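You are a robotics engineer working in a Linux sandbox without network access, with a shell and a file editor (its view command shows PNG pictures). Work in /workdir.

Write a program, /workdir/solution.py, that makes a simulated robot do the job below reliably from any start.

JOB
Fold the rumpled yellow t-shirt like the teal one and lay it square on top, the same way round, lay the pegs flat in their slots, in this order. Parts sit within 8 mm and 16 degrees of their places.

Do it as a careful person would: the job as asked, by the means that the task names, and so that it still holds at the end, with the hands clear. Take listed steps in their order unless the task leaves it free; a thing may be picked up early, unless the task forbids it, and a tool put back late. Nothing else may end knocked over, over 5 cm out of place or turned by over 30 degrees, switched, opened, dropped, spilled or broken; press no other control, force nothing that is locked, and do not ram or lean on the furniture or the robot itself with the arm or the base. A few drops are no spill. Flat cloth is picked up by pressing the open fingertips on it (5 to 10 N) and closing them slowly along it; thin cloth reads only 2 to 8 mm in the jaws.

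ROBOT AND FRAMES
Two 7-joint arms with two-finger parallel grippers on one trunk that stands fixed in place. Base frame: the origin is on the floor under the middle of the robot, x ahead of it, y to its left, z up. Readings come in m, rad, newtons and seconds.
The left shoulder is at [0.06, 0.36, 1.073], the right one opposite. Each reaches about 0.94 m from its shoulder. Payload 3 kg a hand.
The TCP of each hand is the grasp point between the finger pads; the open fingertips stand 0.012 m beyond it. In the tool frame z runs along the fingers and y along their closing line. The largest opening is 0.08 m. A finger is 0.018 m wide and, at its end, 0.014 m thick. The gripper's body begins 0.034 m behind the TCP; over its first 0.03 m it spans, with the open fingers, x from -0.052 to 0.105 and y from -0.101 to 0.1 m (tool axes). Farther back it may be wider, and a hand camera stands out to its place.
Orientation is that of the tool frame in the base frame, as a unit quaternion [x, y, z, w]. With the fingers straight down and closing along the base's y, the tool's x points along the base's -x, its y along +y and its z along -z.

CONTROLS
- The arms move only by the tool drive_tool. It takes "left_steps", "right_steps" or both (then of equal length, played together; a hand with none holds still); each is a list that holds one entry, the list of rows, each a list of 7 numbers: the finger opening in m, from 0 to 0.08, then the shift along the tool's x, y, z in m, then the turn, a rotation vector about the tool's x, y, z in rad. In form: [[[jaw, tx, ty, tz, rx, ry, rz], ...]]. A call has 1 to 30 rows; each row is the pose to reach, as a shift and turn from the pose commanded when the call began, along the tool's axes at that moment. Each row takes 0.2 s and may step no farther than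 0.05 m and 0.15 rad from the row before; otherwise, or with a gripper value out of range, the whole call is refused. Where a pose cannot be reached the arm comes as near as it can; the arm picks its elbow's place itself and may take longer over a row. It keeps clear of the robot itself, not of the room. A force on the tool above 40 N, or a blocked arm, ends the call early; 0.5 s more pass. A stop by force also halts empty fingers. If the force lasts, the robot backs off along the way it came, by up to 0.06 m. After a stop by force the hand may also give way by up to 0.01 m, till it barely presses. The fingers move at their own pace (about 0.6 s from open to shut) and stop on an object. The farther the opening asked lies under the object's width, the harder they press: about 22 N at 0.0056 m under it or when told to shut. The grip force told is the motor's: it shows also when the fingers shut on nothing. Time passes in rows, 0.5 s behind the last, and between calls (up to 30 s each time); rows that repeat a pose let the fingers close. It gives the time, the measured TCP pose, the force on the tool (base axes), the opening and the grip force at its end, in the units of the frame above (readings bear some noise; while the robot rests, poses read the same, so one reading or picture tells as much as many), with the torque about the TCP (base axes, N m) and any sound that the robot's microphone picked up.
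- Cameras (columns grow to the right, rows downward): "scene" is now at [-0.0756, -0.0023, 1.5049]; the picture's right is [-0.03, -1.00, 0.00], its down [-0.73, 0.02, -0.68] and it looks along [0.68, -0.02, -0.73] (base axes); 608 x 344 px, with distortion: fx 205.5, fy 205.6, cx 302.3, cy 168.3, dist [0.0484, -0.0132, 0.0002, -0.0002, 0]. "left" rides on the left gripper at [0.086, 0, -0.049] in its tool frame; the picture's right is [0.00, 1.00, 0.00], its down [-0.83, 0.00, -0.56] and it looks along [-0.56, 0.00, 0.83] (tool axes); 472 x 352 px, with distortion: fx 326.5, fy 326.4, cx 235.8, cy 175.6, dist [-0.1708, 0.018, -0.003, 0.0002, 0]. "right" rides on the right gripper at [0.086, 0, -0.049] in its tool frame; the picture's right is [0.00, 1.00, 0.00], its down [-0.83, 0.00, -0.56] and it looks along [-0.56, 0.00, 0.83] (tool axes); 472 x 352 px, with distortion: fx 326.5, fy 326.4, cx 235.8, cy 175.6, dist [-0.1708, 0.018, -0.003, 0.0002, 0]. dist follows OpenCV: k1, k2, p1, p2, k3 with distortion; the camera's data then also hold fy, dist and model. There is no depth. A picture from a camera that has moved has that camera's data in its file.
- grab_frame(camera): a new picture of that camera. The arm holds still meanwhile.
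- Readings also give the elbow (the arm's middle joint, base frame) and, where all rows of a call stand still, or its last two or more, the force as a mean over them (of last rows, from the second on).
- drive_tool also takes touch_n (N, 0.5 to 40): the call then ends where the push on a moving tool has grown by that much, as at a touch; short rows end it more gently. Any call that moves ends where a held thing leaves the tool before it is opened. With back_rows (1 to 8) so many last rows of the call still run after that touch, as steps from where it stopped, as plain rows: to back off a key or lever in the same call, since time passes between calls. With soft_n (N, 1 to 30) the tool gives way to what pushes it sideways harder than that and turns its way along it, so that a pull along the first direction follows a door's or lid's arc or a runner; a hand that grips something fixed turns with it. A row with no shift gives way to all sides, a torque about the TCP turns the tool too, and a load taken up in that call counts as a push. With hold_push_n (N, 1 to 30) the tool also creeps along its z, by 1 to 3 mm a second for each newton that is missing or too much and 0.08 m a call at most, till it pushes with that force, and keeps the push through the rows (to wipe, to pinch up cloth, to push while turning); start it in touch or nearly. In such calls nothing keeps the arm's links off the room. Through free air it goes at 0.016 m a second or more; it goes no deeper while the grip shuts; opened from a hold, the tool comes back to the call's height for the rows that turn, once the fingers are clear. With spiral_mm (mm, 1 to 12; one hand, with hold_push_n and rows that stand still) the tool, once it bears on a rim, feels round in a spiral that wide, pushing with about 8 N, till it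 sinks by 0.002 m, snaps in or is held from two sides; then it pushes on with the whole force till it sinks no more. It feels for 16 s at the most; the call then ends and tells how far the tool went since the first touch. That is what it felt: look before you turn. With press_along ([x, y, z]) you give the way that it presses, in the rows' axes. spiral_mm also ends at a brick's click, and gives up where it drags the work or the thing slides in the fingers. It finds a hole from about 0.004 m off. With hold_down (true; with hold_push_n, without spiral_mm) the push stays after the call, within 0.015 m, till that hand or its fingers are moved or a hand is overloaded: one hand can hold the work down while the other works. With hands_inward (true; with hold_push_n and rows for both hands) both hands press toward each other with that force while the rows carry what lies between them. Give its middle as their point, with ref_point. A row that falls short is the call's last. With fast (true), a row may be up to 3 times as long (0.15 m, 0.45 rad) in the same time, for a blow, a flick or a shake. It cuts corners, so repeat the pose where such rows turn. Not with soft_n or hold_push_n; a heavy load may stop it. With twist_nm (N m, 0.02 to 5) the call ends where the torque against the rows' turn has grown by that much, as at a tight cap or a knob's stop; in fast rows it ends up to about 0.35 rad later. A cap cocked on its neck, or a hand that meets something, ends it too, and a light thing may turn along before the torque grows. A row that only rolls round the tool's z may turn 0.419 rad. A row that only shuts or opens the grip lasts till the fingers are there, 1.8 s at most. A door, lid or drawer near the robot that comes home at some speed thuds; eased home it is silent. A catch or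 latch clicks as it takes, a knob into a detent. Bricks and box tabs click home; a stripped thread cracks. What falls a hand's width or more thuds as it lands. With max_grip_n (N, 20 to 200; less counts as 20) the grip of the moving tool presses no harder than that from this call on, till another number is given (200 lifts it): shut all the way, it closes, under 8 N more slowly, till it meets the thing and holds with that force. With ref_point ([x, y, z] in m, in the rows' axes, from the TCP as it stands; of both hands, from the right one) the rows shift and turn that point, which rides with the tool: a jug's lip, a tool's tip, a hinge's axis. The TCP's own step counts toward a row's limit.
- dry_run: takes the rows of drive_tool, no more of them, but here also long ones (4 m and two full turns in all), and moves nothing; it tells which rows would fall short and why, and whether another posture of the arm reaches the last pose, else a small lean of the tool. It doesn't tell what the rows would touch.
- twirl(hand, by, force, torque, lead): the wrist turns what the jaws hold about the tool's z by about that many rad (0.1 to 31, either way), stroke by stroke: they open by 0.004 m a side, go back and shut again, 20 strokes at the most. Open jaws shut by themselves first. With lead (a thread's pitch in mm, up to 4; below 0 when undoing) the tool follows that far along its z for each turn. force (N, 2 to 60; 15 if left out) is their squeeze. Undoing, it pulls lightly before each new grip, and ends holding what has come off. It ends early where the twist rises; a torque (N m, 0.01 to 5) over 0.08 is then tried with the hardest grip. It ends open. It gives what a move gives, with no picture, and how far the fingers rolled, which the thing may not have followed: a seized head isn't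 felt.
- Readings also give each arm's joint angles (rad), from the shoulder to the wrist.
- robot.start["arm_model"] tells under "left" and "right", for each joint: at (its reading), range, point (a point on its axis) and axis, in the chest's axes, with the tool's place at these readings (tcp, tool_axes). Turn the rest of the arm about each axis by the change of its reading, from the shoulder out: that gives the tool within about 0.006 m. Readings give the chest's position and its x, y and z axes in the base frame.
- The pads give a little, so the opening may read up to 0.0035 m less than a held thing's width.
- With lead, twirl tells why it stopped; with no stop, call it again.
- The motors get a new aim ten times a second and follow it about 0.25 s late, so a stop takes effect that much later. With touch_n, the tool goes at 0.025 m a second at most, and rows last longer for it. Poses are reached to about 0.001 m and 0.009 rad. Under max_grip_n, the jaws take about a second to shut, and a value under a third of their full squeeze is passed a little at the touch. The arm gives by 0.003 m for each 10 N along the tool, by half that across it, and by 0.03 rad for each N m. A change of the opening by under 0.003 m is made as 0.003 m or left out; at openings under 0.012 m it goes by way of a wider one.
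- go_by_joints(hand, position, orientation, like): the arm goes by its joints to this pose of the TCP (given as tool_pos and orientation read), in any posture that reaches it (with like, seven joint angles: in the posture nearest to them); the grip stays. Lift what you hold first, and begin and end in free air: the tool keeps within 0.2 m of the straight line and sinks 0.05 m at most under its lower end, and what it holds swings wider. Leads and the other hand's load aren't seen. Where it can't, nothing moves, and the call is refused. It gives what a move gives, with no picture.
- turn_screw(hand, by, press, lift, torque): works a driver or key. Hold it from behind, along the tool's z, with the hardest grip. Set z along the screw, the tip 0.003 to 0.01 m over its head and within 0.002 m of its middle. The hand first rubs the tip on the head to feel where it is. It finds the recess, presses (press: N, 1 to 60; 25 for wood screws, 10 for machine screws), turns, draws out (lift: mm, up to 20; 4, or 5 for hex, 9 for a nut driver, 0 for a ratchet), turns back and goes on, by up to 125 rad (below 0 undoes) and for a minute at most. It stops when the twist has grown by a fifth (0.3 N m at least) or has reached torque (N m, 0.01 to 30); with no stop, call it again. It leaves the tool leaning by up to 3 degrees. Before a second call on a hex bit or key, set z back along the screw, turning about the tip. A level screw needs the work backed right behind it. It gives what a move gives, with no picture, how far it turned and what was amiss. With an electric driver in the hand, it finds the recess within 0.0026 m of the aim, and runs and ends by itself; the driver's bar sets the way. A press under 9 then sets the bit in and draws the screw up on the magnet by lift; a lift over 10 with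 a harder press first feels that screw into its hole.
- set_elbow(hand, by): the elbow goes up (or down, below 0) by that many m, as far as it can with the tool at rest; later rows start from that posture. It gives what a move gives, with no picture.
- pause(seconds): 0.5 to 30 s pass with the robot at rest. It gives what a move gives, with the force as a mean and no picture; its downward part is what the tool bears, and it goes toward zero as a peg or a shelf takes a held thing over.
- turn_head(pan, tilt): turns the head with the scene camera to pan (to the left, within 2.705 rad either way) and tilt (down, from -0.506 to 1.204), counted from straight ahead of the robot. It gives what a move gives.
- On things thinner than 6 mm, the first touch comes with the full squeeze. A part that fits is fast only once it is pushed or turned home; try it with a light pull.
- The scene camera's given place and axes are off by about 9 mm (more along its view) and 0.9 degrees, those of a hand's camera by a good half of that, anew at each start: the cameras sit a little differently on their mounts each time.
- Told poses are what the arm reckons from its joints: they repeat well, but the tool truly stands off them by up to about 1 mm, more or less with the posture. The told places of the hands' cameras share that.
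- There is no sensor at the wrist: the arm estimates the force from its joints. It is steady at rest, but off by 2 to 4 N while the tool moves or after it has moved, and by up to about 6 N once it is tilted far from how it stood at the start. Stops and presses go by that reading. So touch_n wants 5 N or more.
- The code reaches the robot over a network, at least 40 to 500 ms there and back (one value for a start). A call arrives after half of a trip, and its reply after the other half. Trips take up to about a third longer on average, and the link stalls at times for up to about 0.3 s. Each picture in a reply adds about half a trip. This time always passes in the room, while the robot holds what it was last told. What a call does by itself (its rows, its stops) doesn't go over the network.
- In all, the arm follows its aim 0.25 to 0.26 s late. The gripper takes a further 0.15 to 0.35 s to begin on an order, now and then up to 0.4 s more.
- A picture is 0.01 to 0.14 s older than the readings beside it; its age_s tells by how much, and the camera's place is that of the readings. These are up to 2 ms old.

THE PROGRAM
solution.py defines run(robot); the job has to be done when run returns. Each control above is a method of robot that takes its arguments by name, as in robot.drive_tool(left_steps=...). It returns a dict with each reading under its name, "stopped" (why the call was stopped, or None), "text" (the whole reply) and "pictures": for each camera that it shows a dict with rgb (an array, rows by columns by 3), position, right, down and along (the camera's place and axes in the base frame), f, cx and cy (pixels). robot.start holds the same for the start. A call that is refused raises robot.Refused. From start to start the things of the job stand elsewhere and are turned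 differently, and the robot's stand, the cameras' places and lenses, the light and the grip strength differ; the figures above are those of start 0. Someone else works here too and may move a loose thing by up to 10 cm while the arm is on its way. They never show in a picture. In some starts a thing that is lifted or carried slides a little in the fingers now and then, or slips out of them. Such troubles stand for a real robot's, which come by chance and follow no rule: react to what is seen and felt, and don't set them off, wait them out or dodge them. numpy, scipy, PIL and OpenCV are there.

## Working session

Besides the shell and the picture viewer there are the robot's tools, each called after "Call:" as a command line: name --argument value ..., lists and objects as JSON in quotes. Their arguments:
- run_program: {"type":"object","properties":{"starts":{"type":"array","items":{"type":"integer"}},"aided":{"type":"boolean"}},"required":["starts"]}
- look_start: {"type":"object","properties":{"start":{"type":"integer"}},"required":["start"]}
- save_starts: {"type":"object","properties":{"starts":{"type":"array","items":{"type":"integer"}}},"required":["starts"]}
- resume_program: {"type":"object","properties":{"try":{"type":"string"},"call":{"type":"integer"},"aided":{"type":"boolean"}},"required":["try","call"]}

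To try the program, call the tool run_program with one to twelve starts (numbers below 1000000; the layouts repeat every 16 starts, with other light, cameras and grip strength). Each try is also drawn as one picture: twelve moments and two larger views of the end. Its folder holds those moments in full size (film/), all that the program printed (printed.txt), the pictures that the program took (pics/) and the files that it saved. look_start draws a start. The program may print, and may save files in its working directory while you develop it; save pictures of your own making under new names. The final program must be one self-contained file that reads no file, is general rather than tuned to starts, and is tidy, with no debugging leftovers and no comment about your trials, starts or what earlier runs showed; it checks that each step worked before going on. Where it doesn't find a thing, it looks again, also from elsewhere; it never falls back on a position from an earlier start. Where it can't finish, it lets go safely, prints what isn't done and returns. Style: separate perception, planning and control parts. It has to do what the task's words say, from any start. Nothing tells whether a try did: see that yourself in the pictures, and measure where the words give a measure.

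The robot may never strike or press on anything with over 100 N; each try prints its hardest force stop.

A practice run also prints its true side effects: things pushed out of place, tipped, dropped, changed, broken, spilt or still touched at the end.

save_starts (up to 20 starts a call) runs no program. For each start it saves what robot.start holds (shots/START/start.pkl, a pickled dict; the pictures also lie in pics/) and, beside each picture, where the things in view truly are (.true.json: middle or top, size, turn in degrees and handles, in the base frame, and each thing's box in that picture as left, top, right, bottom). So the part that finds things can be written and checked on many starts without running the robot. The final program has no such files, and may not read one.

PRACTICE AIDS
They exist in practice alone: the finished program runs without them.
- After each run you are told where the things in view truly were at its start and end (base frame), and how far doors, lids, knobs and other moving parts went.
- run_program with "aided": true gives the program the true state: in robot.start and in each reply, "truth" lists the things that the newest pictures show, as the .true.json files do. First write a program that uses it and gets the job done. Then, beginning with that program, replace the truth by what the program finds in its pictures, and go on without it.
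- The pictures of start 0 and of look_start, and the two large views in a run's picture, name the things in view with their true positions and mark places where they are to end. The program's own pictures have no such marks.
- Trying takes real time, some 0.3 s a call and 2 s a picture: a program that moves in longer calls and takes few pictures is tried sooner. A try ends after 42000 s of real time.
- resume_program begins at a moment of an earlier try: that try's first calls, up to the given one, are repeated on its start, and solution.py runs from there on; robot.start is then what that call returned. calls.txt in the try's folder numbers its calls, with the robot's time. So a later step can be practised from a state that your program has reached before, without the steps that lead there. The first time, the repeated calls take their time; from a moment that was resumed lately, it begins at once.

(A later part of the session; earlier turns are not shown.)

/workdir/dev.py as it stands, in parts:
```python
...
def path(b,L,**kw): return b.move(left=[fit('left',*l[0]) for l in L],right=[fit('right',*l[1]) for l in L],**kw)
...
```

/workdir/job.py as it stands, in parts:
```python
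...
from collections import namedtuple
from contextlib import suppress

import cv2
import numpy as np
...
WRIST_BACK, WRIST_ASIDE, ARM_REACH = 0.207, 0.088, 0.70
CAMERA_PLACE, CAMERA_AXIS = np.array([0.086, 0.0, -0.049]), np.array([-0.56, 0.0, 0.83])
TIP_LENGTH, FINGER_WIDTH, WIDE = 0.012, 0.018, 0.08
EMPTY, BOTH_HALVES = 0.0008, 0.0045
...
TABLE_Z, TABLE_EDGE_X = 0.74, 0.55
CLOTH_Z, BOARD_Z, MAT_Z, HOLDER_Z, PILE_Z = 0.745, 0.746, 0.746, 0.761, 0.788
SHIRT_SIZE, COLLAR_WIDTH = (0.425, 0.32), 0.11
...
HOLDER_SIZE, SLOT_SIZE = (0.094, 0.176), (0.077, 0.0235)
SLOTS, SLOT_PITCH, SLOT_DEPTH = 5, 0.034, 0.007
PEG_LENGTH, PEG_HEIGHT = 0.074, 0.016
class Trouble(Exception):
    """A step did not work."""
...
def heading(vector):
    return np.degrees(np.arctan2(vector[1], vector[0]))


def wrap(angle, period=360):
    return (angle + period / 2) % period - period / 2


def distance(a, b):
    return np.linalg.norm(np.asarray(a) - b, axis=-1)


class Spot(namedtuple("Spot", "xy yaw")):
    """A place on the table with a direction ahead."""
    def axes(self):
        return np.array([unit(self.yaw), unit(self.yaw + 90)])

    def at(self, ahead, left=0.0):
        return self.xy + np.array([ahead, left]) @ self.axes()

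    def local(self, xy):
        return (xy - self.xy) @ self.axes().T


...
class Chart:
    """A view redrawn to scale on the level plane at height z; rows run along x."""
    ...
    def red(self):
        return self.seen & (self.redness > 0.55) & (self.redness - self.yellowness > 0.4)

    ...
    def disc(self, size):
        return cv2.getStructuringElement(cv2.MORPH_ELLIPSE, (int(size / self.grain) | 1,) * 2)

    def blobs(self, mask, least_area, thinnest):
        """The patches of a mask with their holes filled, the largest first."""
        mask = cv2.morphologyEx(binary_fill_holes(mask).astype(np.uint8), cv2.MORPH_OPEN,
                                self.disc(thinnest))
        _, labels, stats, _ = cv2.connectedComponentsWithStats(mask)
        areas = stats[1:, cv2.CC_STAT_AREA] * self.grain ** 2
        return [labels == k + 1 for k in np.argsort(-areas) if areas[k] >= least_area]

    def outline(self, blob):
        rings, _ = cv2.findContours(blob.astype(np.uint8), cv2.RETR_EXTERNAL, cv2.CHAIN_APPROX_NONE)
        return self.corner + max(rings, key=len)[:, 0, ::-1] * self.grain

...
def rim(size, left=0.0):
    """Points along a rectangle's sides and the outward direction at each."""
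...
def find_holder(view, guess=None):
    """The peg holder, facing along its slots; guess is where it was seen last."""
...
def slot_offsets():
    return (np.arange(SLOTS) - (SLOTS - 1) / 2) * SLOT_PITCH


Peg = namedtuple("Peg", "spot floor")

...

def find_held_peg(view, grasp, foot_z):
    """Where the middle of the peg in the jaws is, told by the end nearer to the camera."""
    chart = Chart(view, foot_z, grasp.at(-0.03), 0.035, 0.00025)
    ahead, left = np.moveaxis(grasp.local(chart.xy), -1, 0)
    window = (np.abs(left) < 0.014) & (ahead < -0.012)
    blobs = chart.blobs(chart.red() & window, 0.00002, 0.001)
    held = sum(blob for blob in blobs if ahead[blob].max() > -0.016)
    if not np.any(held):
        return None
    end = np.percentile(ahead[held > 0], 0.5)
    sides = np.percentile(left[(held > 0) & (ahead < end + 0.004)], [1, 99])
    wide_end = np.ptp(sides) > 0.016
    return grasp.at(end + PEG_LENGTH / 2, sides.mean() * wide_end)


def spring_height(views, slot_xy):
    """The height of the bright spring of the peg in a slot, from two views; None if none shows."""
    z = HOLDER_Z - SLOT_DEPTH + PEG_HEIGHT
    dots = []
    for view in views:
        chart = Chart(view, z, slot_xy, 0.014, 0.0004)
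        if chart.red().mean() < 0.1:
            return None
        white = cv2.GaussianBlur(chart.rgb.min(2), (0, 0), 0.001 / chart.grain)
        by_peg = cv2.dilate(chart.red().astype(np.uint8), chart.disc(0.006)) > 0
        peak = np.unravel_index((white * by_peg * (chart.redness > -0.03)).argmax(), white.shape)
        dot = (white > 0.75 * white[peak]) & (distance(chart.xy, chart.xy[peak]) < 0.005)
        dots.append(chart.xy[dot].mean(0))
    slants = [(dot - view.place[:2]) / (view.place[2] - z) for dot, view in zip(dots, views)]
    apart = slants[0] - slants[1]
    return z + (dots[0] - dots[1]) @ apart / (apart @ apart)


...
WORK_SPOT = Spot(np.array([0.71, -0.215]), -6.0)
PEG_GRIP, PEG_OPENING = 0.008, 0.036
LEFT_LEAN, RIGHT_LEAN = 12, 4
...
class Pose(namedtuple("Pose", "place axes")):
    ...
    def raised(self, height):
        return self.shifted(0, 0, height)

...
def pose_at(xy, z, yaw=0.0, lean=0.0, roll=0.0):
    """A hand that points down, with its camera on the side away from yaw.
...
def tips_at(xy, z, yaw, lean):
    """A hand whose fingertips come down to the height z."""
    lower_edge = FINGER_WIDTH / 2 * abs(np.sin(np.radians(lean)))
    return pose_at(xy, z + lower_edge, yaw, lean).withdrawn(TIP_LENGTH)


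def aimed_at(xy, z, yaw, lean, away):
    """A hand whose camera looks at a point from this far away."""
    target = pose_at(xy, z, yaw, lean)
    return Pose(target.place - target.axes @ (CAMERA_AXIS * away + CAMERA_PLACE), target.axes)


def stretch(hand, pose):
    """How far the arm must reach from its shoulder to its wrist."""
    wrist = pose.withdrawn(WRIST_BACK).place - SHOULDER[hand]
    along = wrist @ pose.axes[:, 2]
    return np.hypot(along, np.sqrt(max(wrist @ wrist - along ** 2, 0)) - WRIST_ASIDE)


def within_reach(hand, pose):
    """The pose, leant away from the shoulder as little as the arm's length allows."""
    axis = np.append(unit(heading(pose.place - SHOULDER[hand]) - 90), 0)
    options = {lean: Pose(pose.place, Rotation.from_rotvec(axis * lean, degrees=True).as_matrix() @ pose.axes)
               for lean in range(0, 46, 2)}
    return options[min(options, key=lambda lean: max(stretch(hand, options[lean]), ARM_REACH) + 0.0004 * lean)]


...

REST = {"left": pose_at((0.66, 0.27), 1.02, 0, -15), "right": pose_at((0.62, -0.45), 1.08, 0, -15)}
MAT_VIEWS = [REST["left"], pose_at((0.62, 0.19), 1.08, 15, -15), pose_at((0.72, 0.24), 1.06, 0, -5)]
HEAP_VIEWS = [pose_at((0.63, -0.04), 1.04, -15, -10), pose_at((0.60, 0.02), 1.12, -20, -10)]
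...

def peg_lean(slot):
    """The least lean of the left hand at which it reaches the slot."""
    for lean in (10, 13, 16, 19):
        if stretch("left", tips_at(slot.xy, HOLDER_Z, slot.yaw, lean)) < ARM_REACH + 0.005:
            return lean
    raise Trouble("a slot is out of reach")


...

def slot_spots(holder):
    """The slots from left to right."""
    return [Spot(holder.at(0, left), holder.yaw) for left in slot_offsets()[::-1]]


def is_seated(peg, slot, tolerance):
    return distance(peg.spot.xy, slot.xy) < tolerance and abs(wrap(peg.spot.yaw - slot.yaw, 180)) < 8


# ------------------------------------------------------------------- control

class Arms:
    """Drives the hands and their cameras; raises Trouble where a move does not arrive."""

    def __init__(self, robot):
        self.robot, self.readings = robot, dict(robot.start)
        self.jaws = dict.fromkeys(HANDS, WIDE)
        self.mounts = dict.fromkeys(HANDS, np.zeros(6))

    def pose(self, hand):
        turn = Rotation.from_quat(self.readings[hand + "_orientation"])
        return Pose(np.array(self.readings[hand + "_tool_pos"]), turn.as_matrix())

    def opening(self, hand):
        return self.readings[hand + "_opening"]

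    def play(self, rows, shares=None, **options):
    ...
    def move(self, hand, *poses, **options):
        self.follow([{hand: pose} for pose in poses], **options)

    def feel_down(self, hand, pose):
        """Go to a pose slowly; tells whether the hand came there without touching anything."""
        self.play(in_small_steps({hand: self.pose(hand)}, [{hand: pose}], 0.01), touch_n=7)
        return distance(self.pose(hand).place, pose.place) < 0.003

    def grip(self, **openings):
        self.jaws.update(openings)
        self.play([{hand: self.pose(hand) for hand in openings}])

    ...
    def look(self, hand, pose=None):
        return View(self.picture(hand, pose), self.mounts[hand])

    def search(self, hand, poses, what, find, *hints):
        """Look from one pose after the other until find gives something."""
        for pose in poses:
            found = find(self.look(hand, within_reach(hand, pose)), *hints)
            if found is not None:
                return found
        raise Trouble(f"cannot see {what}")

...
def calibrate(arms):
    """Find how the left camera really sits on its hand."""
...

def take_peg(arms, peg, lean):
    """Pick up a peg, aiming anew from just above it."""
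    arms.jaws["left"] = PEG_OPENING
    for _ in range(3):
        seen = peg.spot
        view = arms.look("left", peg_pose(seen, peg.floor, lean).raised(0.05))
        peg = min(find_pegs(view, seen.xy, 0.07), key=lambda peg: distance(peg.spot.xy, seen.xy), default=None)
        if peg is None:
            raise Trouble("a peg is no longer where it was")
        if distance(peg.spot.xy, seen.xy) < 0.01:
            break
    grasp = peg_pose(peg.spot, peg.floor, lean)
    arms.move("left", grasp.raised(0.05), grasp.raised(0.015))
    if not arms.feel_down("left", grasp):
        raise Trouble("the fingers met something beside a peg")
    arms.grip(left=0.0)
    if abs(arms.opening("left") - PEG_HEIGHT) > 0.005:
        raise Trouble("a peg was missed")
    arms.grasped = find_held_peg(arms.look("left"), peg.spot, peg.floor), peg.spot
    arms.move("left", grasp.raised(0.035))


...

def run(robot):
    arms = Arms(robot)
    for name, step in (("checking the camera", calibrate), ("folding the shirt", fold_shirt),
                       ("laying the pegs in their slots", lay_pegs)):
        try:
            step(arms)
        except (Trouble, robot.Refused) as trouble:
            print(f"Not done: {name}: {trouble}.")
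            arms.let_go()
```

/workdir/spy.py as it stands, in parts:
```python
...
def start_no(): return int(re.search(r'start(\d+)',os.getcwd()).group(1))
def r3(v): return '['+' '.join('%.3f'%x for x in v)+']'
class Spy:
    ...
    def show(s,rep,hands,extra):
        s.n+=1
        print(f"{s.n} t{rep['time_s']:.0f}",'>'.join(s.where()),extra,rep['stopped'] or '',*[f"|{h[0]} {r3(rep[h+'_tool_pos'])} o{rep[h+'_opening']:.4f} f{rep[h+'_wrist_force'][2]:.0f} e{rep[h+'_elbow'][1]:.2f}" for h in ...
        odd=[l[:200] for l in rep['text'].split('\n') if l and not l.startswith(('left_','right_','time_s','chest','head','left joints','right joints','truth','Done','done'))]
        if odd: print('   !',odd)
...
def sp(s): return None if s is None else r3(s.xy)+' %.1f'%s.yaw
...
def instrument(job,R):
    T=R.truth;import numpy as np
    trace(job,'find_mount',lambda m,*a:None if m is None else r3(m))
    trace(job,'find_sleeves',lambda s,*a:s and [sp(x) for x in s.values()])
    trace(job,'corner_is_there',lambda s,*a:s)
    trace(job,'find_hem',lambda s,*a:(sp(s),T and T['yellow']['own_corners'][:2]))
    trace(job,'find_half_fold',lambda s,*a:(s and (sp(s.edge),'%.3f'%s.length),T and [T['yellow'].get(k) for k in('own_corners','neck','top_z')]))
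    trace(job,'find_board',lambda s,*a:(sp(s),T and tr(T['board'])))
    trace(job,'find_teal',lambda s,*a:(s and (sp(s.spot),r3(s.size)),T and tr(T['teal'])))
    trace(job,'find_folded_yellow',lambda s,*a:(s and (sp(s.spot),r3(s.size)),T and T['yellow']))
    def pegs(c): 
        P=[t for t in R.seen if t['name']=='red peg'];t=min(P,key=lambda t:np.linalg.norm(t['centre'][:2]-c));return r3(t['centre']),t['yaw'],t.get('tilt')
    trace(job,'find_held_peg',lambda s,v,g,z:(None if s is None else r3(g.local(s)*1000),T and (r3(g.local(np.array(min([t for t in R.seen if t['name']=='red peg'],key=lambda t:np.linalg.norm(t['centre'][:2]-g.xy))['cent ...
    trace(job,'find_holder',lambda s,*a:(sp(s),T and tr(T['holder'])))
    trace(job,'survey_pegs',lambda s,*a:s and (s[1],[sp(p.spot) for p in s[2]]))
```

View /workdir/v/a.png

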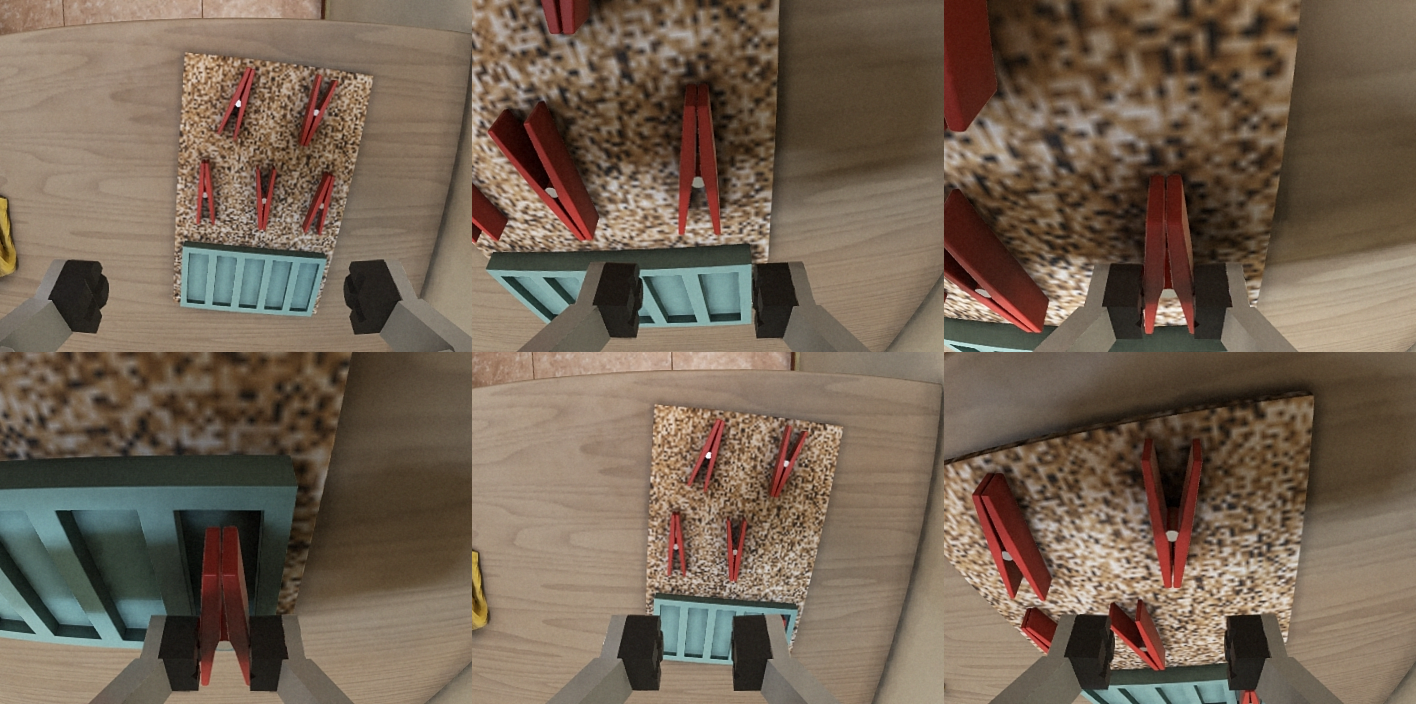

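```bash
cd /workdir && python3 - <<'E'
p='src/1_head.py';s=open(p).read()
s=s.replace("TIP_LENGTH, FINGER_WIDTH, WIDE = 0.012, 0.018, 0.08","TIP_LENGTH, FINGER_WIDTH, FINGER_THICKNESS, WIDE = 0.012, 0.018, 0.014, 0.08")
s=s.replace("CLOTH_Z, BOARD_Z, MAT_Z, HOLDER_Z, PILE_Z = 0.745, 0.746, 0.746, 0.761, 0.788","CLOTH_Z, BOARD_Z, PILE_Z = 0.745, 0.746, 0.788\nMAT_Z, SLOT_Z, HOLDER_Z = 0.746, 0.754, 0.761")
s=s.replace("SLOTS, SLOT_PITCH, SLOT_DEPTH = 5, 0.034, 0.007","SLOTS, SLOT_PITCH = 5, 0.034")
open(p,'w').write(s)

p='src/2_perception.py';s=open(p).read()
old=s[s.index('Peg = namedtuple("Peg"'):s.index("def find_held_peg")]
new='''Peg = namedtuple("Peg", "spot size floor")


def find_pegs(view, middle, radius, holder):
    """The red patches in view, each with the height of what it lies on; pegs that touch make one."""
    chart = Chart(view, MAT_Z + PEG_HEIGHT / 2, middle, radius, max(0.0004, radius / 400))
    joined = cv2.morphologyEx(chart.red().astype(np.uint8), cv2.MORPH_CLOSE, chart.disc(0.003))
    grainy = np.abs(chart.blue - cv2.GaussianBlur(chart.blue, (0, 0), 0.003 / chart.grain))
    pegs = []
    for blob in chart.blobs(joined, 0.0003, 0.0015):
        axis = np.linalg.eigh(np.cov(chart.xy[blob].T))[1][:, 1]
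        frame = Spot(chart.xy[blob].mean(0), wrap(heading(axis), 180))
        near, far = (cv2.dilate(blob.astype(np.uint8), chart.disc(d)) > 0 for d in (0.012, 0.03))
        floor = MAT_Z if np.median(grainy[far & ~near]) > 0.025 else TABLE_Z
        if np.all(2 * np.abs(holder.local(frame.xy)) < HOLDER_SIZE):
            floor = SLOT_Z
        pixels = view.pixels(chart.outline(blob), MAT_Z + PEG_HEIGHT / 2)
        foot, top = (frame.local(view.points(pixels, floor + z)) for z in (0, PEG_HEIGHT))
        low, high = np.maximum(foot.min(0), top.min(0)), np.minimum(foot.max(0), top.max(0))
        pegs.append(Peg(Spot(frame.at(*(low + high) / 2), frame.yaw), high - low, floor))
    return pegs


def is_single(peg):
    return abs(peg.size[0] - PEG_LENGTH) < 0.012 and peg.size[1] < 0.03


'''
s=s.replace(old,new).replace("z = HOLDER_Z - SLOT_DEPTH + PEG_HEIGHT","z = SLOT_Z + PEG_HEIGHT")
s+='''

def slot_spots(holder):
    """The slots from left to right."""
    return [Spot(holder.at(0, left), holder.yaw) for left in slot_offsets()[::-1]]


Survey = namedtuple("Survey", "holder empty loose")


def survey_pegs(view):
    """The holder, the numbers of its empty slots and the loose pegs from left to right, or None."""
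    holder = find_holder(view)
    if holder is None:
        return None
    loose, empty = [], list(range(SLOTS))
    for peg in find_pegs(view, holder.at(-0.1), 0.3, holder):
        gaps = [distance(peg.spot.xy, slot.xy) for slot in slot_spots(holder)]
        if min(gaps) < SLOT_PITCH / 2 and np.argmin(gaps) in empty:
            empty.remove(np.argmin(gaps))
        if min(gaps) > 0.006 or abs(wrap(peg.spot.yaw - holder.yaw, 180)) > 8:
            loose.append(peg)
    if empty and not loose:
        return None
    return Survey(holder, empty, sorted(loose, key=lambda peg: (-peg.floor, -peg.spot.xy[1])))
'''
open(p,'w').write(s)

p='src/3_planning.py';s=open(p).read()
s=s[:s.index("def peg_lean")]+'''def peg_lean(holder):
    """The least lean of the left hand at which it reaches all slots."""
    for lean in (10, 13, 16, 19):
        if all(stretch("left", peg_pose(slot, SLOT_Z, lean)) < ARM_REACH + 0.005 for slot in slot_spots(holder)):
            return lean
    raise Trouble("the peg holder is out of reach")


def peg_pose(spot, floor, lean):
    """The left hand round a peg that lies on this floor."""
    return tips_at(spot.xy, floor + PEG_GRIP, spot.yaw, lean)


def things_around(peg, pegs, holder):
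    """The rims of the holder and of the other pegs, ahead and left of this peg."""
    things = [(holder, HOLDER_SIZE)] + [other[:2] for other in pegs if other is not peg]
    return np.concatenate([peg.spot.local(spot.xy + rim(np.maximum(size, 0.008))[0] @ spot.axes())
                           for spot, size in things])


def free_grasp(peg, pegs, holder):
    """How far from a peg's middle both fingers come down clear of other things, or None."""
    if not is_single(peg):
        return None
    if peg.floor == SLOT_Z:
        return 0.0
    ahead, left = things_around(peg, pegs, holder).T
    beside = ahead[np.abs(left) < PEG_OPENING / 2 + FINGER_THICKNESS + 0.001]
    return next((offset for offset in (0.0, 0.008, -0.008, 0.015, -0.015, 0.021, -0.021)
                 if np.all(np.abs(beside - offset) > FINGER_WIDTH / 2 + 0.003)), None)


def nudging_path(peg, pegs, holder, lean):
    """Push a crowded peg out lengthwise with the shut fingers, the way with the most room."""
    things, (length, width) = things_around(peg, pegs, holder), peg.size

    def room(way, side):
        points = np.array([[-way * (length / 2 + 0.018), side * width / 2],
                           [way * (length / 2 + NUDGE - 0.01), side * (width / 2 - 0.01)]])
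        return min(distance(things[:, None], points).min(), peg.spot.at(way * NUDGE)[0] - TABLE_EDGE_X - 0.02)

    way, side = max(product((1, -1), repeat=2), key=lambda choice: room(*choice))
    start, end = (peg_pose(Spot(peg.spot.at(way * (t - length / 2), side * width / 2), peg.spot.yaw),
                           peg.floor, lean) for t in (-0.018, NUDGE - FINGER_WIDTH / 2))
    return start, end
'''
s=s.replace("PEG_GRIP, PEG_OPENING = 0.008, 0.036","PEG_GRIP, PEG_OPENING, NUDGE = 0.008, 0.032, 0.035")
s=s.replace("REST = {\"left\": pose_at((0.66, 0.27), 1.02, 0, -15)","REST = {\"left\": pose_at((0.68, 0.27), 1.02, 0, -15)")
s=s.replace('MAT_VIEWS = [REST["left"], pose_at((0.62, 0.19), 1.08, 15, -15), pose_at((0.72, 0.24), 1.06, 0, -5)]','MAT_VIEWS = [REST["left"], pose_at((0.66, 0.20), 1.10, 0, -10), pose_at((0.70, 0.32), 1.10, 0, -10)]')
open(p,'w').write(s)

p='src/5_job.py';s=open(p).read()
old=s[s.index("def take_peg"):s.index("def run(robot)")]
new='''def take_peg(arms, peg, holder, lean):
    """Pick up a peg, aiming anew from just above it; returns it as it lay and the hand's pose there."""
    arms.jaws["left"] = 0.06
    pegs = find_pegs(arms.look("left", peg_pose(peg.spot, peg.floor, lean).raised(0.06)), peg.spot.xy, 0.09, holder)
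    peg = next((other for other in pegs if distance(other.spot.xy, peg.spot.xy) < 0.015), None)
    offset = None if peg is None else free_grasp(peg, pegs, holder)
    if offset is None:
        raise Trouble("a peg is not free to take")
    grasp = peg_pose(Spot(peg.spot.at(offset), peg.spot.yaw), peg.floor, lean)
    arms.jaws["left"] = PEG_OPENING - 0.007 * (peg.floor == SLOT_Z)
    arms.move("left", grasp.raised(0.06), grasp.raised(0.04), grasp.raised(0.022))
    if not arms.feel_down("left", grasp):
        raise Trouble("the fingers met something beside a peg")
    arms.grip(left=0.0)
    if not 0.008 < arms.opening("left") < 0.023:
        raise Trouble("a peg was missed")
    arms.move("left", grasp.raised(0.035))
    return grasp


def seat_peg(arms, holder, number, lean):
    """Lay the held peg in a slot, aiming anew from just above it."""
    slot = slot_spots(holder)[number]
    above = peg_pose(slot, HOLDER_Z + 0.005, lean)
    arms.move("left", above.raised(0.016))
    if not arms.feel_down("left", above):
        raise Trouble("something is in the way of a slot")
    view = arms.look("left")
    held, holder = find_held_peg(view, slot, HOLDER_Z + 0.005), find_holder(view, holder)
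    if held is None or holder is None or arms.opening("left") < 0.008:
        raise Trouble("a peg or its slot is lost")
    aim = Spot(slot_spots(holder)[number].at(-slot.local(held)[0]), holder.yaw)
    seat = peg_pose(aim, SLOT_Z + 0.0008, lean)
    arms.move("left", seat.raised(0.01))
    if not arms.feel_down("left", seat):
        raise Trouble("a peg does not go into its slot")
    arms.grip(left=arms.opening("left") + 0.007)
    arms.move("left", seat.raised(0.02), seat.raised(0.05))


def move_peg(arms, peg, survey):
    """Bring a peg to the first empty slot, or to the one it lies askew in; else put it back."""
    lean, slots = peg_lean(survey.holder), slot_spots(survey.holder)
    nearest = int(np.argmin([distance(peg.spot.xy, slot.xy) for slot in slots]))
    grasp = take_peg(arms, peg, survey.holder, lean)
    try:
        seat_peg(arms, survey.holder, (survey.empty + [nearest])[0], lean)
    except Trouble:
        arms.move("left", arms.pose("left").raised(0.025), grasp.raised(0.035))
        arms.feel_down("left", grasp)
        raise


def nudge_peg(arms, peg, survey):
    start, end = nudging_path(peg, survey.loose, survey.holder, 10)
    arms.jaws["left"] = 0.0
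    arms.move("left", start.raised(0.08), start.raised(0.022))
    if arms.feel_down("left", start):
        arms.move("left", end, step=0.008)
    arms.move("left", arms.pose("left").raised(0.05))


def lay_pegs(arms):
    for attempt in range(4 * SLOTS):
        arms.jaws["left"] = WIDE
        survey = arms.search("left", MAT_VIEWS, "the pegs and their holder", survey_pegs)
        if not survey.loose:
            return
        free = [peg for peg in survey.loose if free_grasp(peg, survey.loose, survey.holder) is not None]
        try:
            if free:
                move_peg(arms, free[0], survey)
            else:
                nudge_peg(arms, survey.loose[0], survey)
        except Trouble:
            arms.grip(left=arms.opening("left") + 0.008)
            arms.move("left", arms.pose("left").raised(0.05))
    raise Trouble("not all pegs lie in their slots")


'''
s=s.replace(old,new);open(p,'w').write(s)
p='src/1_head.py';s=open(p).read()
s=s.replace("from contextlib import suppress\n","from contextlib import suppress\nfrom itertools import product\n");open(p,'w').write(s)
p='spy.py';s=open(p).read()
s=s.replace("[sp(p.spot) for p in s[2]]","[sp(p.spot)+r3(p.size) for p in s[2]]")
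s=s.replace("        odd=[","        s.maxe=max(getattr(s,'maxe',0),rep['left_elbow'][1])\n        odd=[").replace("'truth','Done','done'","'truth','Done','done','stopped in','stops so'").replace("rep['stopped'] or ''","(rep['stopped'] or '')[:80]")
s+='''    T0=job.Trouble.__init__
    def init(self,*a): print('  TROUBLE',*a);T0(self,*a)
    job.Trouble.__init__=init
'''
open(p,'w').write(s)
E
./build.sh; wc -l job.py src/*; cat > solution.py <<'E'
import sys; sys.path.insert(0,'/workdir')
import job,spy,traceback,numpy as np
from job import *
def run(robot):
    R=spy.Spy(robot);spy.instrument(job,R)
    try: work(R)
    except Exception: print(traceback.format_exc())
def work(R):
    s=spy.start_no();arms=Arms(R)
    calibrate(arms)
    job.lay_pegs(arms)
    holder=job.find_holder(arms.look('left',MAT_VIEWS[0]))
    V=[arms.look('left',within_reach('left',aimed_at(holder.xy,0.77,holder.yaw,lean,d))) for lean,d in[(12,0.22),(-22,0.22)]]
    print('spring',[spring_height(V,sl.xy) for sl in slot_spots(holder)])
    print('END',R.maxe,[(t['centre'],t['yaw'],t.get('tilt')) for t in R.seen if 'peg' in t['name']])
E
```

```text
 1092 job.py
   69 src/1_head.py
  441 src/2_perception.py
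  260 src/3_planning.py
  108 src/4_control.py
  206 src/5_job.py
 2176 total
```

Call:
run_program --starts '[13,14,9,12,15,6]' --aided true

```text
start 13: the program ran to its end; ended at 326 s after 243 calls; force stops 0; side effects: none; picture: runs/020_start13/film.png
truly, at the start (base frame, m): yellow t-shirt middle [0.821, -0.126, 0.772], its own corners (two of the hem, then the upper outer ends) [[0.742, -0.13, 0.741], [0.814, -0.122, 0.741], [0.87, -0.224, 0.741], [0.766, -0.049, 0.741]], the middle of its top edge [0.905, -0.148, 0.745], 21% lying open; peg holder middle [0.863, 0.295, 0.753], turned -90.0 degrees; red peg middle [0.746, 0.361, 0.754], turned -6.0 degrees; red peg middle [0.746, 0.295, 0.754], turned -176.0 degrees; red peg middle [0.746, 0.229, 0.754], turned 5.0 degrees; red peg middle [0.643, 0.335, 0.754], turned 169.0 degrees; red peg middle [0.643, 0.255, 0.754], turned -14.0 degrees; cork mat middle [0.758, 0.295, 0.743], turned -90.0 degrees
truly, at the end (base frame, m): yellow t-shirt middle [0.821, -0.126, 0.772], its own corners (two of the hem, then the upper outer ends) [[0.742, -0.13, 0.741], [0.814, -0.122, 0.741], [0.87, -0.224, 0.741], [0.766, -0.049, 0.741]], the middle of its top edge [0.905, -0.148, 0.745], 21% lying open; peg holder middle [0.861, 0.296, 0.753], turned -90.0 degrees; red peg middle [0.86, 0.366, 0.762], turned -1.0 degrees; red peg middle [0.86, 0.3, 0.762], turned -175.0 degrees; red peg middle [0.858, 0.229, 0.766], turned 0.0 degrees; red peg middle [0.86, 0.331, 0.762], turned 179.0 degrees; red peg middle [0.859, 0.266, 0.766], turned -5.0 degrees; cork mat middle [0.758, 0.295, 0.743], turned -90.0 degrees; folded teal t-shirt middle [0.743, -0.497, 0.777], turned -92.0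 degrees; folded red t-shirt middle [0.741, -0.496, 0.756], turned -95.0 degrees; white laundry board middle [0.74, -0.494, 0.743], turned -93.0 degrees
truly, parts that move: hall door lever turns from 0 (shut) to 40 (open) degrees: -0 at the start, -0 to -0 on the way, -0 at the end

start 14: the program ran to its end; ended at 149 s after 115 calls; force stops 0; side effects: none; picture: runs/020_start14/film.png
truly, at the start (base frame, m): yellow t-shirt middle [0.821, -0.126, 0.772], its own corners (two of the hem, then the upper outer ends) [[0.742, -0.13, 0.741], [0.814, -0.122, 0.741], [0.87, -0.225, 0.741], [0.766, -0.049, 0.741]], the middle of its top edge [0.905, -0.149, 0.745], 21% lying open; peg holder middle [0.863, 0.295, 0.753], turned -90.0 degrees; red peg middle [0.746, 0.361, 0.754], turned -6.0 degrees; red peg middle [0.746, 0.295, 0.754], turned -176.0 degrees; red peg middle [0.746, 0.229, 0.754], turned 5.0 degrees; red peg middle [0.643, 0.335, 0.754], turned 169.0 degrees; red peg middle [0.643, 0.255, 0.754], turned -14.0 degrees; cork mat middle [0.758, 0.295, 0.743], turned -90.0 degrees
truly, at the end (base frame, m): yellow t-shirt middle [0.821, -0.126, 0.772], its own corners (two of the hem, then the upper outer ends) [[0.742, -0.13, 0.741], [0.814, -0.122, 0.741], [0.87, -0.225, 0.741], [0.766, -0.049, 0.741]], the middle of its top edge [0.905, -0.149, 0.745], 21% lying open; peg holder middle [0.863, 0.296, 0.753], turned -90.0 degrees; red peg middle [0.854, 0.297, 0.766], turned 0.0 degrees; red peg middle [0.862, 0.364, 0.762], turned -179.0 degrees; red peg middle [0.859, 0.228, 0.766], turned 0.0 degrees; red peg middle [0.862, 0.326, 0.762], turned 174.0 degrees; red peg middle [0.861, 0.262, 0.762], turned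 0.0 degrees; cork mat middle [0.758, 0.295, 0.743], turned -90.0 degrees; folded teal t-shirt middle [0.757, -0.447, 0.777], turned -89.0 degrees; folded red t-shirt middle [0.755, -0.444, 0.756], turned -92.0 degrees; white laundry board middle [0.754, -0.444, 0.743], turned -90.0 degrees

start 9: the program ran to its end; ended at 215 s after 174 calls; force stops 0; side effects: none; picture: runs/020_start9/film.png
truly, at the start (base frame, m): yellow t-shirt middle [0.821, -0.126, 0.772], its own corners (two of the hem, then the upper outer ends) [[0.742, -0.13, 0.741], [0.814, -0.122, 0.741], [0.87, -0.224, 0.741], [0.766, -0.049, 0.741]], the middle of its top edge [0.905, -0.148, 0.745], 21% lying open; peg holder middle [0.857, 0.293, 0.753], turned -96.0 degrees; red peg middle [0.748, 0.371, 0.754], turned -12.0 degrees; red peg middle [0.74, 0.305, 0.754], turned 178.0 degrees; red peg middle [0.733, 0.239, 0.754], turned -1.0 degrees; red peg middle [0.642, 0.356, 0.754], turned 163.0 degrees; red peg middle [0.634, 0.276, 0.754], turned -20.0 degrees
truly, at the end (base frame, m): yellow t-shirt middle [0.821, -0.126, 0.772], its own corners (two of the hem, then the upper outer ends) [[0.742, -0.13, 0.741], [0.814, -0.122, 0.741], [0.87, -0.224, 0.741], [0.766, -0.049, 0.741]], the middle of its top edge [0.905, -0.148, 0.745], 21% lying open; peg holder middle [0.856, 0.293, 0.753], turned -96.0 degrees; red peg middle [0.863, 0.363, 0.762], turned -11.0 degrees; red peg middle [0.855, 0.296, 0.762], turned 176.0 degrees; red peg middle [0.847, 0.225, 0.762], turned -7.0 degrees; red peg middle [0.859, 0.331, 0.762], turned 179.0 degrees; red peg middle [0.851, 0.26, 0.762], turned -6.0 degrees; cork mat middle [0.752, 0.304, 0.743], turned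 -96.0 degrees; folded teal t-shirt middle [0.772, -0.488, 0.777], turned -107.0 degrees; folded red t-shirt middle [0.771, -0.484, 0.756], turned -110.0 degrees; white laundry board middle [0.771, -0.485, 0.743], turned -108.0 degrees; hall door lever middle [0.589, -0.834, 1.021], turned to -0.0 degrees (shut 0.0, open 40.0)
truly, parts that move: hall door lever turns from 0 (shut) to 40 (open) degrees: -0 at the start, -0 to -0 on the way, -0 at the end

start 12: the program ran to its end; ended at 9 s after 7 calls; force stops 0; side effects: none; picture: runs/020_start12/film.png
truly, at the start (base frame, m): yellow t-shirt middle [0.821, -0.126, 0.772], its own corners (two of the hem, then the upper outer ends) [[0.742, -0.13, 0.741], [0.814, -0.122, 0.741], [0.87, -0.225, 0.741], [0.766, -0.049, 0.741]], the middle of its top edge [0.905, -0.149, 0.745], 21% lying open; peg holder middle [0.863, 0.295, 0.753], turned -90.0 degrees; red peg middle [0.746, 0.361, 0.754], turned -6.0 degrees; red peg middle [0.746, 0.295, 0.754], turned -176.0 degrees; red peg middle [0.746, 0.229, 0.754], turned 5.0 degrees; red peg middle [0.643, 0.335, 0.754], turned 169.0 degrees; red peg middle [0.643, 0.255, 0.754], turned -14.0 degrees; cork mat middle [0.758, 0.295, 0.743], turned -90.0 degrees
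truly, at the end (base frame, m): yellow t-shirt middle [0.821, -0.126, 0.772], its own corners (two of the hem, then the upper outer ends) [[0.742, -0.13, 0.741], [0.814, -0.122, 0.741], [0.87, -0.225, 0.741], [0.766, -0.049, 0.741]], the middle of its top edge [0.905, -0.149, 0.745], 21% lying open; peg holder middle [0.863, 0.295, 0.753], turned -90.0 degrees; red peg middle [0.746, 0.361, 0.754], turned -6.0 degrees; red peg middle [0.746, 0.295, 0.754], turned -176.0 degrees; red peg middle [0.746, 0.229, 0.754], turned 5.0 degrees; red peg middle [0.643, 0.335, 0.754], turned 169.0 degrees; red peg middle [0.643, 0.255, 0.754], turned -14.0 degrees; folded teal t-shirt middle [0.791, -0.487, 0.777], turned -95.0 degrees; cork mat middle [0.758, 0.295, 0.743], turned -90.0 degrees; folded red t-shirt middle [0.789, -0.488, 0.756], turned -98.0 degrees; white laundry board middle [0.788, -0.484, 0.743], turned -96.0 degrees

start 15: the program ran to its end; ended at 114 s after 99 calls; force stops 0; side effects: none; picture: runs/020_start15/film.png
truly, at the start (base frame, m): yellow t-shirt middle [0.821, -0.126, 0.772], its own corners (two of the hem, then the upper outer ends) [[0.742, -0.13, 0.741], [0.814, -0.122, 0.741], [0.87, -0.225, 0.741], [0.766, -0.049, 0.741]], the middle of its top edge [0.905, -0.149, 0.745], 21% lying open; peg holder middle [0.863, 0.295, 0.753], turned -90.0 degrees; red peg middle [0.746, 0.361, 0.754], turned -6.0 degrees; red peg middle [0.746, 0.295, 0.754], turned -176.0 degrees; red peg middle [0.746, 0.229, 0.754], turned 5.0 degrees; red peg middle [0.643, 0.335, 0.754], turned 169.0 degrees; red peg middle [0.643, 0.255, 0.754], turned -14.0 degrees
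truly, at the end (base frame, m): yellow t-shirt middle [0.821, -0.126, 0.772], its own corners (two of the hem, then the upper outer ends) [[0.742, -0.13, 0.741], [0.814, -0.122, 0.741], [0.87, -0.225, 0.741], [0.766, -0.049, 0.741]], the middle of its top edge [0.905, -0.149, 0.745], 21% lying open; peg holder middle [0.863, 0.295, 0.753], turned -90.0 degrees; red peg middle [0.861, 0.363, 0.762], turned 1.0 degrees; red peg middle [0.861, 0.295, 0.762], turned -179.0 degrees; red peg middle [0.861, 0.226, 0.765], turned 0.0 degrees; red peg middle [0.861, 0.331, 0.762], turned -178.0 degrees; red peg middle [0.861, 0.26, 0.762], turned 0.0 degrees; cork mat middle [0.758, 0.295, 0.743], turned -90.0 degrees; folded teal t-shirt middle [0.737, -0.504, 0.777], turned -105.0 degrees; folded red t-shirt middle [0.735, -0.502, 0.756], turned -107.0 degrees; white laundry board middle [0.735, -0.501, 0.743], turned -106.0 degrees
truly, parts that move: hall door lever turns from 0 (shut) to 40 (open) degrees: -0 at the start, -0 to -0 on the way, -0 at the end

start 6: the program ran to its end; ended at 271 s after 202 calls; force stops 0; side effects: none; picture: runs/020_start6/film.png
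truly, at the start (base frame, m): yellow t-shirt middle [0.821, -0.126, 0.772], its own corners (two of the hem, then the upper outer ends) [[0.742, -0.13, 0.741], [0.814, -0.122, 0.741], [0.87, -0.224, 0.741], [0.766, -0.049, 0.741]], the middle of its top edge [0.905, -0.148, 0.745], 21% lying open; peg holder middle [0.861, 0.264, 0.753], turned -92.0 degrees; red peg middle [0.746, 0.333, 0.754], turned -8.0 degrees; red peg middle [0.745, 0.267, 0.754], turned -178.0 degrees; red peg middle [0.743, 0.201, 0.754], turned 3.0 degrees; red peg middle [0.643, 0.31, 0.754], turned 167.0 degrees; red peg middle [0.64, 0.23, 0.754], turned -16.0 degrees
truly, at the end (base frame, m): yellow t-shirt middle [0.821, -0.126, 0.772], its own corners (two of the hem, then the upper outer ends) [[0.742, -0.13, 0.741], [0.814, -0.122, 0.741], [0.87, -0.224, 0.741], [0.766, -0.049, 0.741]], the middle of its top edge [0.905, -0.148, 0.745], 21% lying open; peg holder middle [0.897, 0.265, 0.753], turned -110.0 degrees; red peg middle [0.891, 0.264, 0.766], turned -14.0 degrees; red peg middle [0.921, 0.333, 0.762], turned 163.0 degrees; red peg middle [0.871, 0.202, 0.765], turned -21.0 degrees; red peg middle [0.911, 0.3, 0.762], turned 167.0 degrees; red peg middle [0.884, 0.235, 0.762], turned -20.0 degrees; cork mat middle [0.757, 0.267, 0.743], turned -92.0 degrees; folded teal t-shirt middle [0.731, -0.473, 0.777], turned -82.0 degrees; folded red t-shirt middle [0.73, -0.464, 0.756], turned -84.0 degrees; white laundry board middle [0.727, -0.47, 0.743], turned -83.0 degrees
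truly, parts that move: hall door lever turns from 0 (shut) to 40 (open) degrees: -0 at the start, -0 to -0 on the way, -0 at the end
```

```bash
cd /workdir && tail -12 runs/020_start12/log.txt | cut -c1-150 | grep -v "^ *File\|\^\^"; for s in 15 14 9 13 6; do echo "== $s"; grep -h "find_mount\|TROUBLE\|^spring\|^END" runs/020_start$s/log.txt | cut -c1-150 | sed 's/np.float64//g'| uniq -c; done; grep -A7 "find_held_peg" runs/020_start15/log.txt | grep -v "take_peg\|seat_peg [12]r\|pic\|search" | cut -c1-130 | head -22
```

```text
    try: work(R)
    calibrate(arms)
    holder = arms.search("left", MAT_VIEWS, "the peg holder", find_holder)
    raise Trouble(f"cannot see {what}")
job.Trouble: cannot see the peg holder

== 15
      1   = find_mount [0.004 0.003 0.002 0.003 -0.006 -0.005]
      1 spring [(0.7694790954110898), (0.7690397238640331), (0.7690873247918514), (0.7692296460671798), (0.7
      1 END 0.3868 [([0.863, 0.295, 0.753], -90.0, 0), ([0.861, 0.363, 0.762], 1.0, 0), ([0.861, 0.295, 0.762], -179.0, 0), ([0.861, 0.226, 0.765], 0.0, 5), (
== 14
      1   = find_mount [-0.007 0.001 -0.002 0.006 0.005 0.008]
      1 spring [(0.7802817695842464), (0.769605720410071), (0.774232105016475), (0.7698491619246175), (0.788
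      1 END 0.388 [([0.863, 0.296, 0.753], -90.0, 0), ([0.854, 0.297, 0.766], 0.0, 6), ([0.862, 0.364, 0.762], -179.0, 0), ([0.859, 0.228, 0.766], 0.0, 6), ([
== 9
      1   = find_mount [0.004 0.004 -0.003 0.004 -0.000 -0.003]
      1   TROUBLE a move was stopped (stopped in row 1 (left hand): the held thing left the tool; the commanded pose is now the measured one)
      1   TROUBLE the fingers met something beside a peg
      3   TROUBLE a peg does not go into its slot
      1 spring [(0.77003206368415), (0.7695531271505336), (0.7695617883069508), (0.769834560433888), (0.7692
      1 END 0.3849 [([0.856, 0.293, 0.753], -96.0, 0), ([0.863, 0.363, 0.762], -11.0, 0), ([0.855, 0.296, 0.762], 176.0, 0), ([0.847, 0.225, 0.762], -7.0, 0),
== 13
      1   = find_mount [0.005 -0.001 -0.004 0.000 -0.001 0.009]
      8   TROUBLE a peg does not go into its slot
      1 spring [(0.7694559087959182), (0.7689876112522922), (0.7688135613154167), (0.7727341658901687), (0.7
      1 END 0.3739 [([0.861, 0.296, 0.753], -90.0, 0), ([0.86, 0.366, 0.762], -1.0, 0), ([0.86, 0.3, 0.762], -175.0, 0), ([0.858, 0.229, 0.766], 0.0, 6), ([0.
== 6
      1   = find_mount [-0.005 0.006 -0.002 0.006 0.001 0.000]
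      8   TROUBLE the fingers met something beside a peg
      1   TROUBLE not all pegs lie in their slots
  = find_held_peg ('[1.248 0.000]', ('[0.088 0.574]', ('[0.863 0.363 0.774]', -1.0, 0)))
  = find_holder ('[0.863 0.294] 0.1', '[0.863 0.295] 0')
25 t30 seat_peg>feel_down 1r  |l [0.859 0.363 0.777] o0.0156 f1 e0.34
26 t32 seat_peg>grip 1r  |l [0.859 0.363 0.777] o0.0224 f1 e0.34
--
  = find_held_peg ('[0.255 -0.248]', ('[-0.462 -0.334]', ('[0.863 0.328 0.774]', -180.0, 1)))
  = find_holder ('[0.863 0.294] 0.1', '[0.863 0.295] 0')
41 t49 seat_peg>feel_down 1r  |l [0.860 0.328 0.776] o0.0156 f1 e0.32
42 t50 seat_peg>grip 1r  |l [0.860 0.329 0.776] o0.0224 f1 e0.32
--
  = find_held_peg ('[2.248 -1.000]', ('[0.611 -0.440]', ('[0.864 0.294 0.775]', -179.0, 1)))
  = find_holder ('[0.863 0.294] 0.1', '[0.863 0.295] 0')
57 t68 seat_peg>feel_down 1r  |l [0.858 0.295 0.776] o0.0160 f1 e0.31
58 t69 seat_peg>grip 1r  |l [0.858 0.295 0.776] o0.0228 f0 e0.31
--
  = find_held_peg ('[0.748 0.000]', ('[-0.042 0.500]', ('[0.863 0.261 0.774]', 0.0, 0)))
  = find_holder ('[0.862 0.294] 0.0', '[0.863 0.295] 0')
73 t86 seat_peg>feel_down 1r  |l [0.860 0.260 0.776] o0.0152 f0 e0.30
74 t87 seat_peg>grip 1r  |l [0.860 0.260 0.776] o0.0224 f0 e0.30
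--
  = find_held_peg ('[1.255 0.000]', ('[-0.779 0.442]', ('[0.862 0.227 0.774]', 0.0, 0)))
  = find_holder ('[0.862 0.294] 0.1', '[0.863 0.295] 0')
```

```bash
cd /workdir && for s in 13 9; do echo == $s; grep -B7 "does not go" runs/020_start$s/log.txt | grep -v "pic\|TROUBLE\|^--" | sed 's/stopped in row . (left hand): the force on the tool changed by as much as was as/TOUCH/; s/move_peg>//; s/seat_peg>//' | cut -c1-120 | head -15; done; grep -B8 -A22 "left the tool" runs/020_start9/log.txt | grep -v "pic" | cut -c1-150 | head -34; grep -h spring runs/020_start1[345]/log.txt | sed 's/np.float64//g; s/\(0\.[0-9][0-9][0-9][0-9]\)[0-9]*/\1/g'
```

```text
== 13
37 t52 feel_down 2r  |l [0.861 0.332 0.788] o0.0156 f0 e0.32
38 t53 seat_peg 3r  |l [0.861 0.333 0.788] o0.0156 f0 e0.32
  = find_held_peg ('[1.990 1.629]', ('[1.621 0.392]', ('[0.864 0.332 0.774]', 179.0, 0)))
  = find_holder ('[0.862 0.296] -0.0', '[0.863 0.295] 0')
40 t54 seat_peg 1r  |l [0.857 0.330 0.786] o0.0156 f-2 e0.31
41 t55 feel_down 1r  |l [0.859 0.331 0.781] o0.0156 f4 e0.32
55 t76 feel_down 2r  |l [0.860 0.333 0.787] o0.0156 f1 e0.32
56 t77 seat_peg 3r  |l [0.860 0.333 0.786] o0.0156 f1 e0.31
  = find_held_peg ('[0.508 2.095]', ('[-0.038 0.036]', ('[0.862 0.332 0.773]', 179.0, 0)))
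  = find_holder ('[0.862 0.297] 0.0', '[0.863 0.295] 0')
58 t78 seat_peg 1r  |l [0.860 0.330 0.787] o0.0156 f-1 e0.31
59 t80 feel_down 2r  |l [0.860 0.330 0.780] o0.0156 f5 e0.31
89 t122 feel_down 2r  |l [0.860 0.299 0.787] o0.0156 f-1 e0.30
90 t123 seat_peg 3r  |l [0.860 0.300 0.787] o0.0156 f-1 e0.30
  = find_held_peg ('[2.290 1.872]', ('[0.915 -0.028]', ('[0.862 0.299 0.775]', 178.0, 1)))
== 9
58 t76 feel_down 2r  |l [0.857 0.326 0.788] o0.0161 f-1 e0.32
59 t78 seat_peg 3r  |l [0.857 0.326 0.788] o0.0161 f-1 e0.32
  = find_held_peg ('[2.558 -1.200]', ('[1.032 -0.761]', ('[0.860 0.326 0.776]', 174.0, 0)))
  = find_holder ('[0.855 0.293] -5.9', '[0.857 0.293] -6')
61 t79 seat_peg 1r  |l [0.854 0.327 0.786] o0.0161 f-2 e0.32
62 t80 feel_down 1r TOUCH |l [0.855 0.327 0.779] o0.0161 f-0 e0.32
92 t117 feel_down 2r  |l [0.854 0.293 0.787] o0.0161 f-1 e0.31
93 t118 seat_peg 3r  |l [0.854 0.293 0.787] o0.0161 f-1 e0.31
  = find_held_peg ('[0.590 -0.474]', ('[0.181 0.051]', ('[0.856 0.293 0.774]', 174.0, 0)))
  = find_holder ('[0.855 0.293] -5.8', '[0.857 0.293] -6')
95 t120 seat_peg 1r  |l [0.853 0.293 0.786] o0.0161 f-2 e0.31
96 t121 feel_down 2r TOUCH |l [0.853 0.293 0.779] o0.0161 f-1 e0.31
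110 t140 feel_down 2r  |l [0.853 0.294 0.787] o0.0161 f-0 e0.31
111 t142 seat_peg 3r  |l [0.853 0.294 0.787] o0.0161 f-0 e0.31
  = find_held_peg ('[0.759 0.155]', ('[-0.083 1.086]', ('[0.855 0.294 0.774]', 174.0, 0)))
  = find_holder ('[0.856 0.293] -6.1', '[0.857 0.293] -6')
  = survey_pegs ([0, 1, 2, 3, 4], ['[0.747 0.371] -12.0[0.071 0.018]', '[0.642 0.357] -16.6[0.073 0.019]', '[0.741 0.305] -2.1[0.069 0.020]', '[0.632 
14 t21 move_peg>take_peg 8r  |l [0.745 0.373 0.828] o0.0598 f-1 e0.33
16 t23 move_peg>take_peg 3r  |l [0.745 0.371 0.790] o0.0318 f-2 e0.33
17 t25 take_peg>feel_down 3r  |l [0.745 0.372 0.767] o0.0318 f-2 e0.33
18 t26 take_peg>grip 1r  |l [0.745 0.371 0.767] o0.0154 f-2 e0.33
19 t27 move_peg>take_peg 1r  |l [0.745 0.371 0.802] o0.0070 f-2 e0.33
20 t28 move_peg>seat_peg 3r stopped in row 1 (left hand): the held thing left the tool; the commanded pose i |l [0.748 0.370 0.802] o0.0000 f-2 e0.33
  TROUBLE a move was stopped (stopped in row 1 (left hand): the held thing left the tool; the commanded pose is now the measured one)
21 t29 lay_pegs>move_peg 2r  |l [0.744 0.371 0.803] o0.0000 f-0 e0.33
22 t31 move_peg>feel_down 4r stopped in row 4 (left hand): the force on the tool changed by as much as was as |l [0.745 0.372 0.776] o0.0000 f0 e0.33
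23 t32 lay_pegs>grip 1r  |l [0.745 0.372 0.776] o0.0080 f-0 e0.33
24 t33 lay_pegs 2r  |l [0.744 0.371 0.824] o0.0080 f-2 e0.33
25 t35 lay_pegs>search 8r  |l [0.680 0.269 1.020] o0.0794 f-2 e0.30
  = find_holder ('[0.856 0.293] -6.2', '[0.857 0.293] -6')
  = survey_pegs ([0, 1, 2, 3, 4], ['[0.759 0.370] -11.0[0.071 0.018]', '[0.642 0.357] -16.8[0.073 0.019]', '[0.740 0.306] -1.7[0.070 0.020]', '[0.632 
27 t38 move_peg>take_peg 8r  |l [0.756 0.370 0.827] o0.0595 f-1 e0.33
29 t40 move_peg>take_peg 3r  |l [0.756 0.370 0.789] o0.0315 f-2 e0.33
30 t41 take_peg>feel_down 3r  |l [0.756 0.370 0.767] o0.0315 f-2 e0.33
31 t42 take_peg>grip 1r  |l [0.756 0.370 0.767] o0.0154 f-2 e0.33
32 t43 move_peg>take_peg 1r  |l [0.756 0.369 0.802] o0.0154 f-1 e0.33
33 t45 move_peg>seat_peg 3r  |l [0.861 0.361 0.804] o0.0154 f-2 e0.34
34 t46 seat_peg>feel_down 2r  |l [0.861 0.361 0.788] o0.0154 f-1 e0.34
35 t47 move_peg>seat_peg 3r  |l [0.861 0.361 0.788] o0.0154 f-1 e0.34
  = find_held_peg ('[1.309 -0.000]', ('[1.055 0.348]', ('[0.864 0.361 0.774]', -6.0, 0)))
  = find_holder ('[0.855 0.292] -5.7', '[0.857 0.293] -6')
37 t49 move_peg>seat_peg 1r  |l [0.858 0.361 0.786] o0.0154 f-1 e0.33
38 t50 seat_peg>feel_down 1r  |l [0.859 0.360 0.778] o0.0154 f1 e0.34
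spring [(0.7694), (0.7689), (0.7688), (0.7727), (0.7899)]
spring [(0.7802), (0.7696), (0.7742), (0.7698), (0.7880)]
spring [(0.7694), (0.7690), (0.7690), (0.7692), (0.7858)]
```

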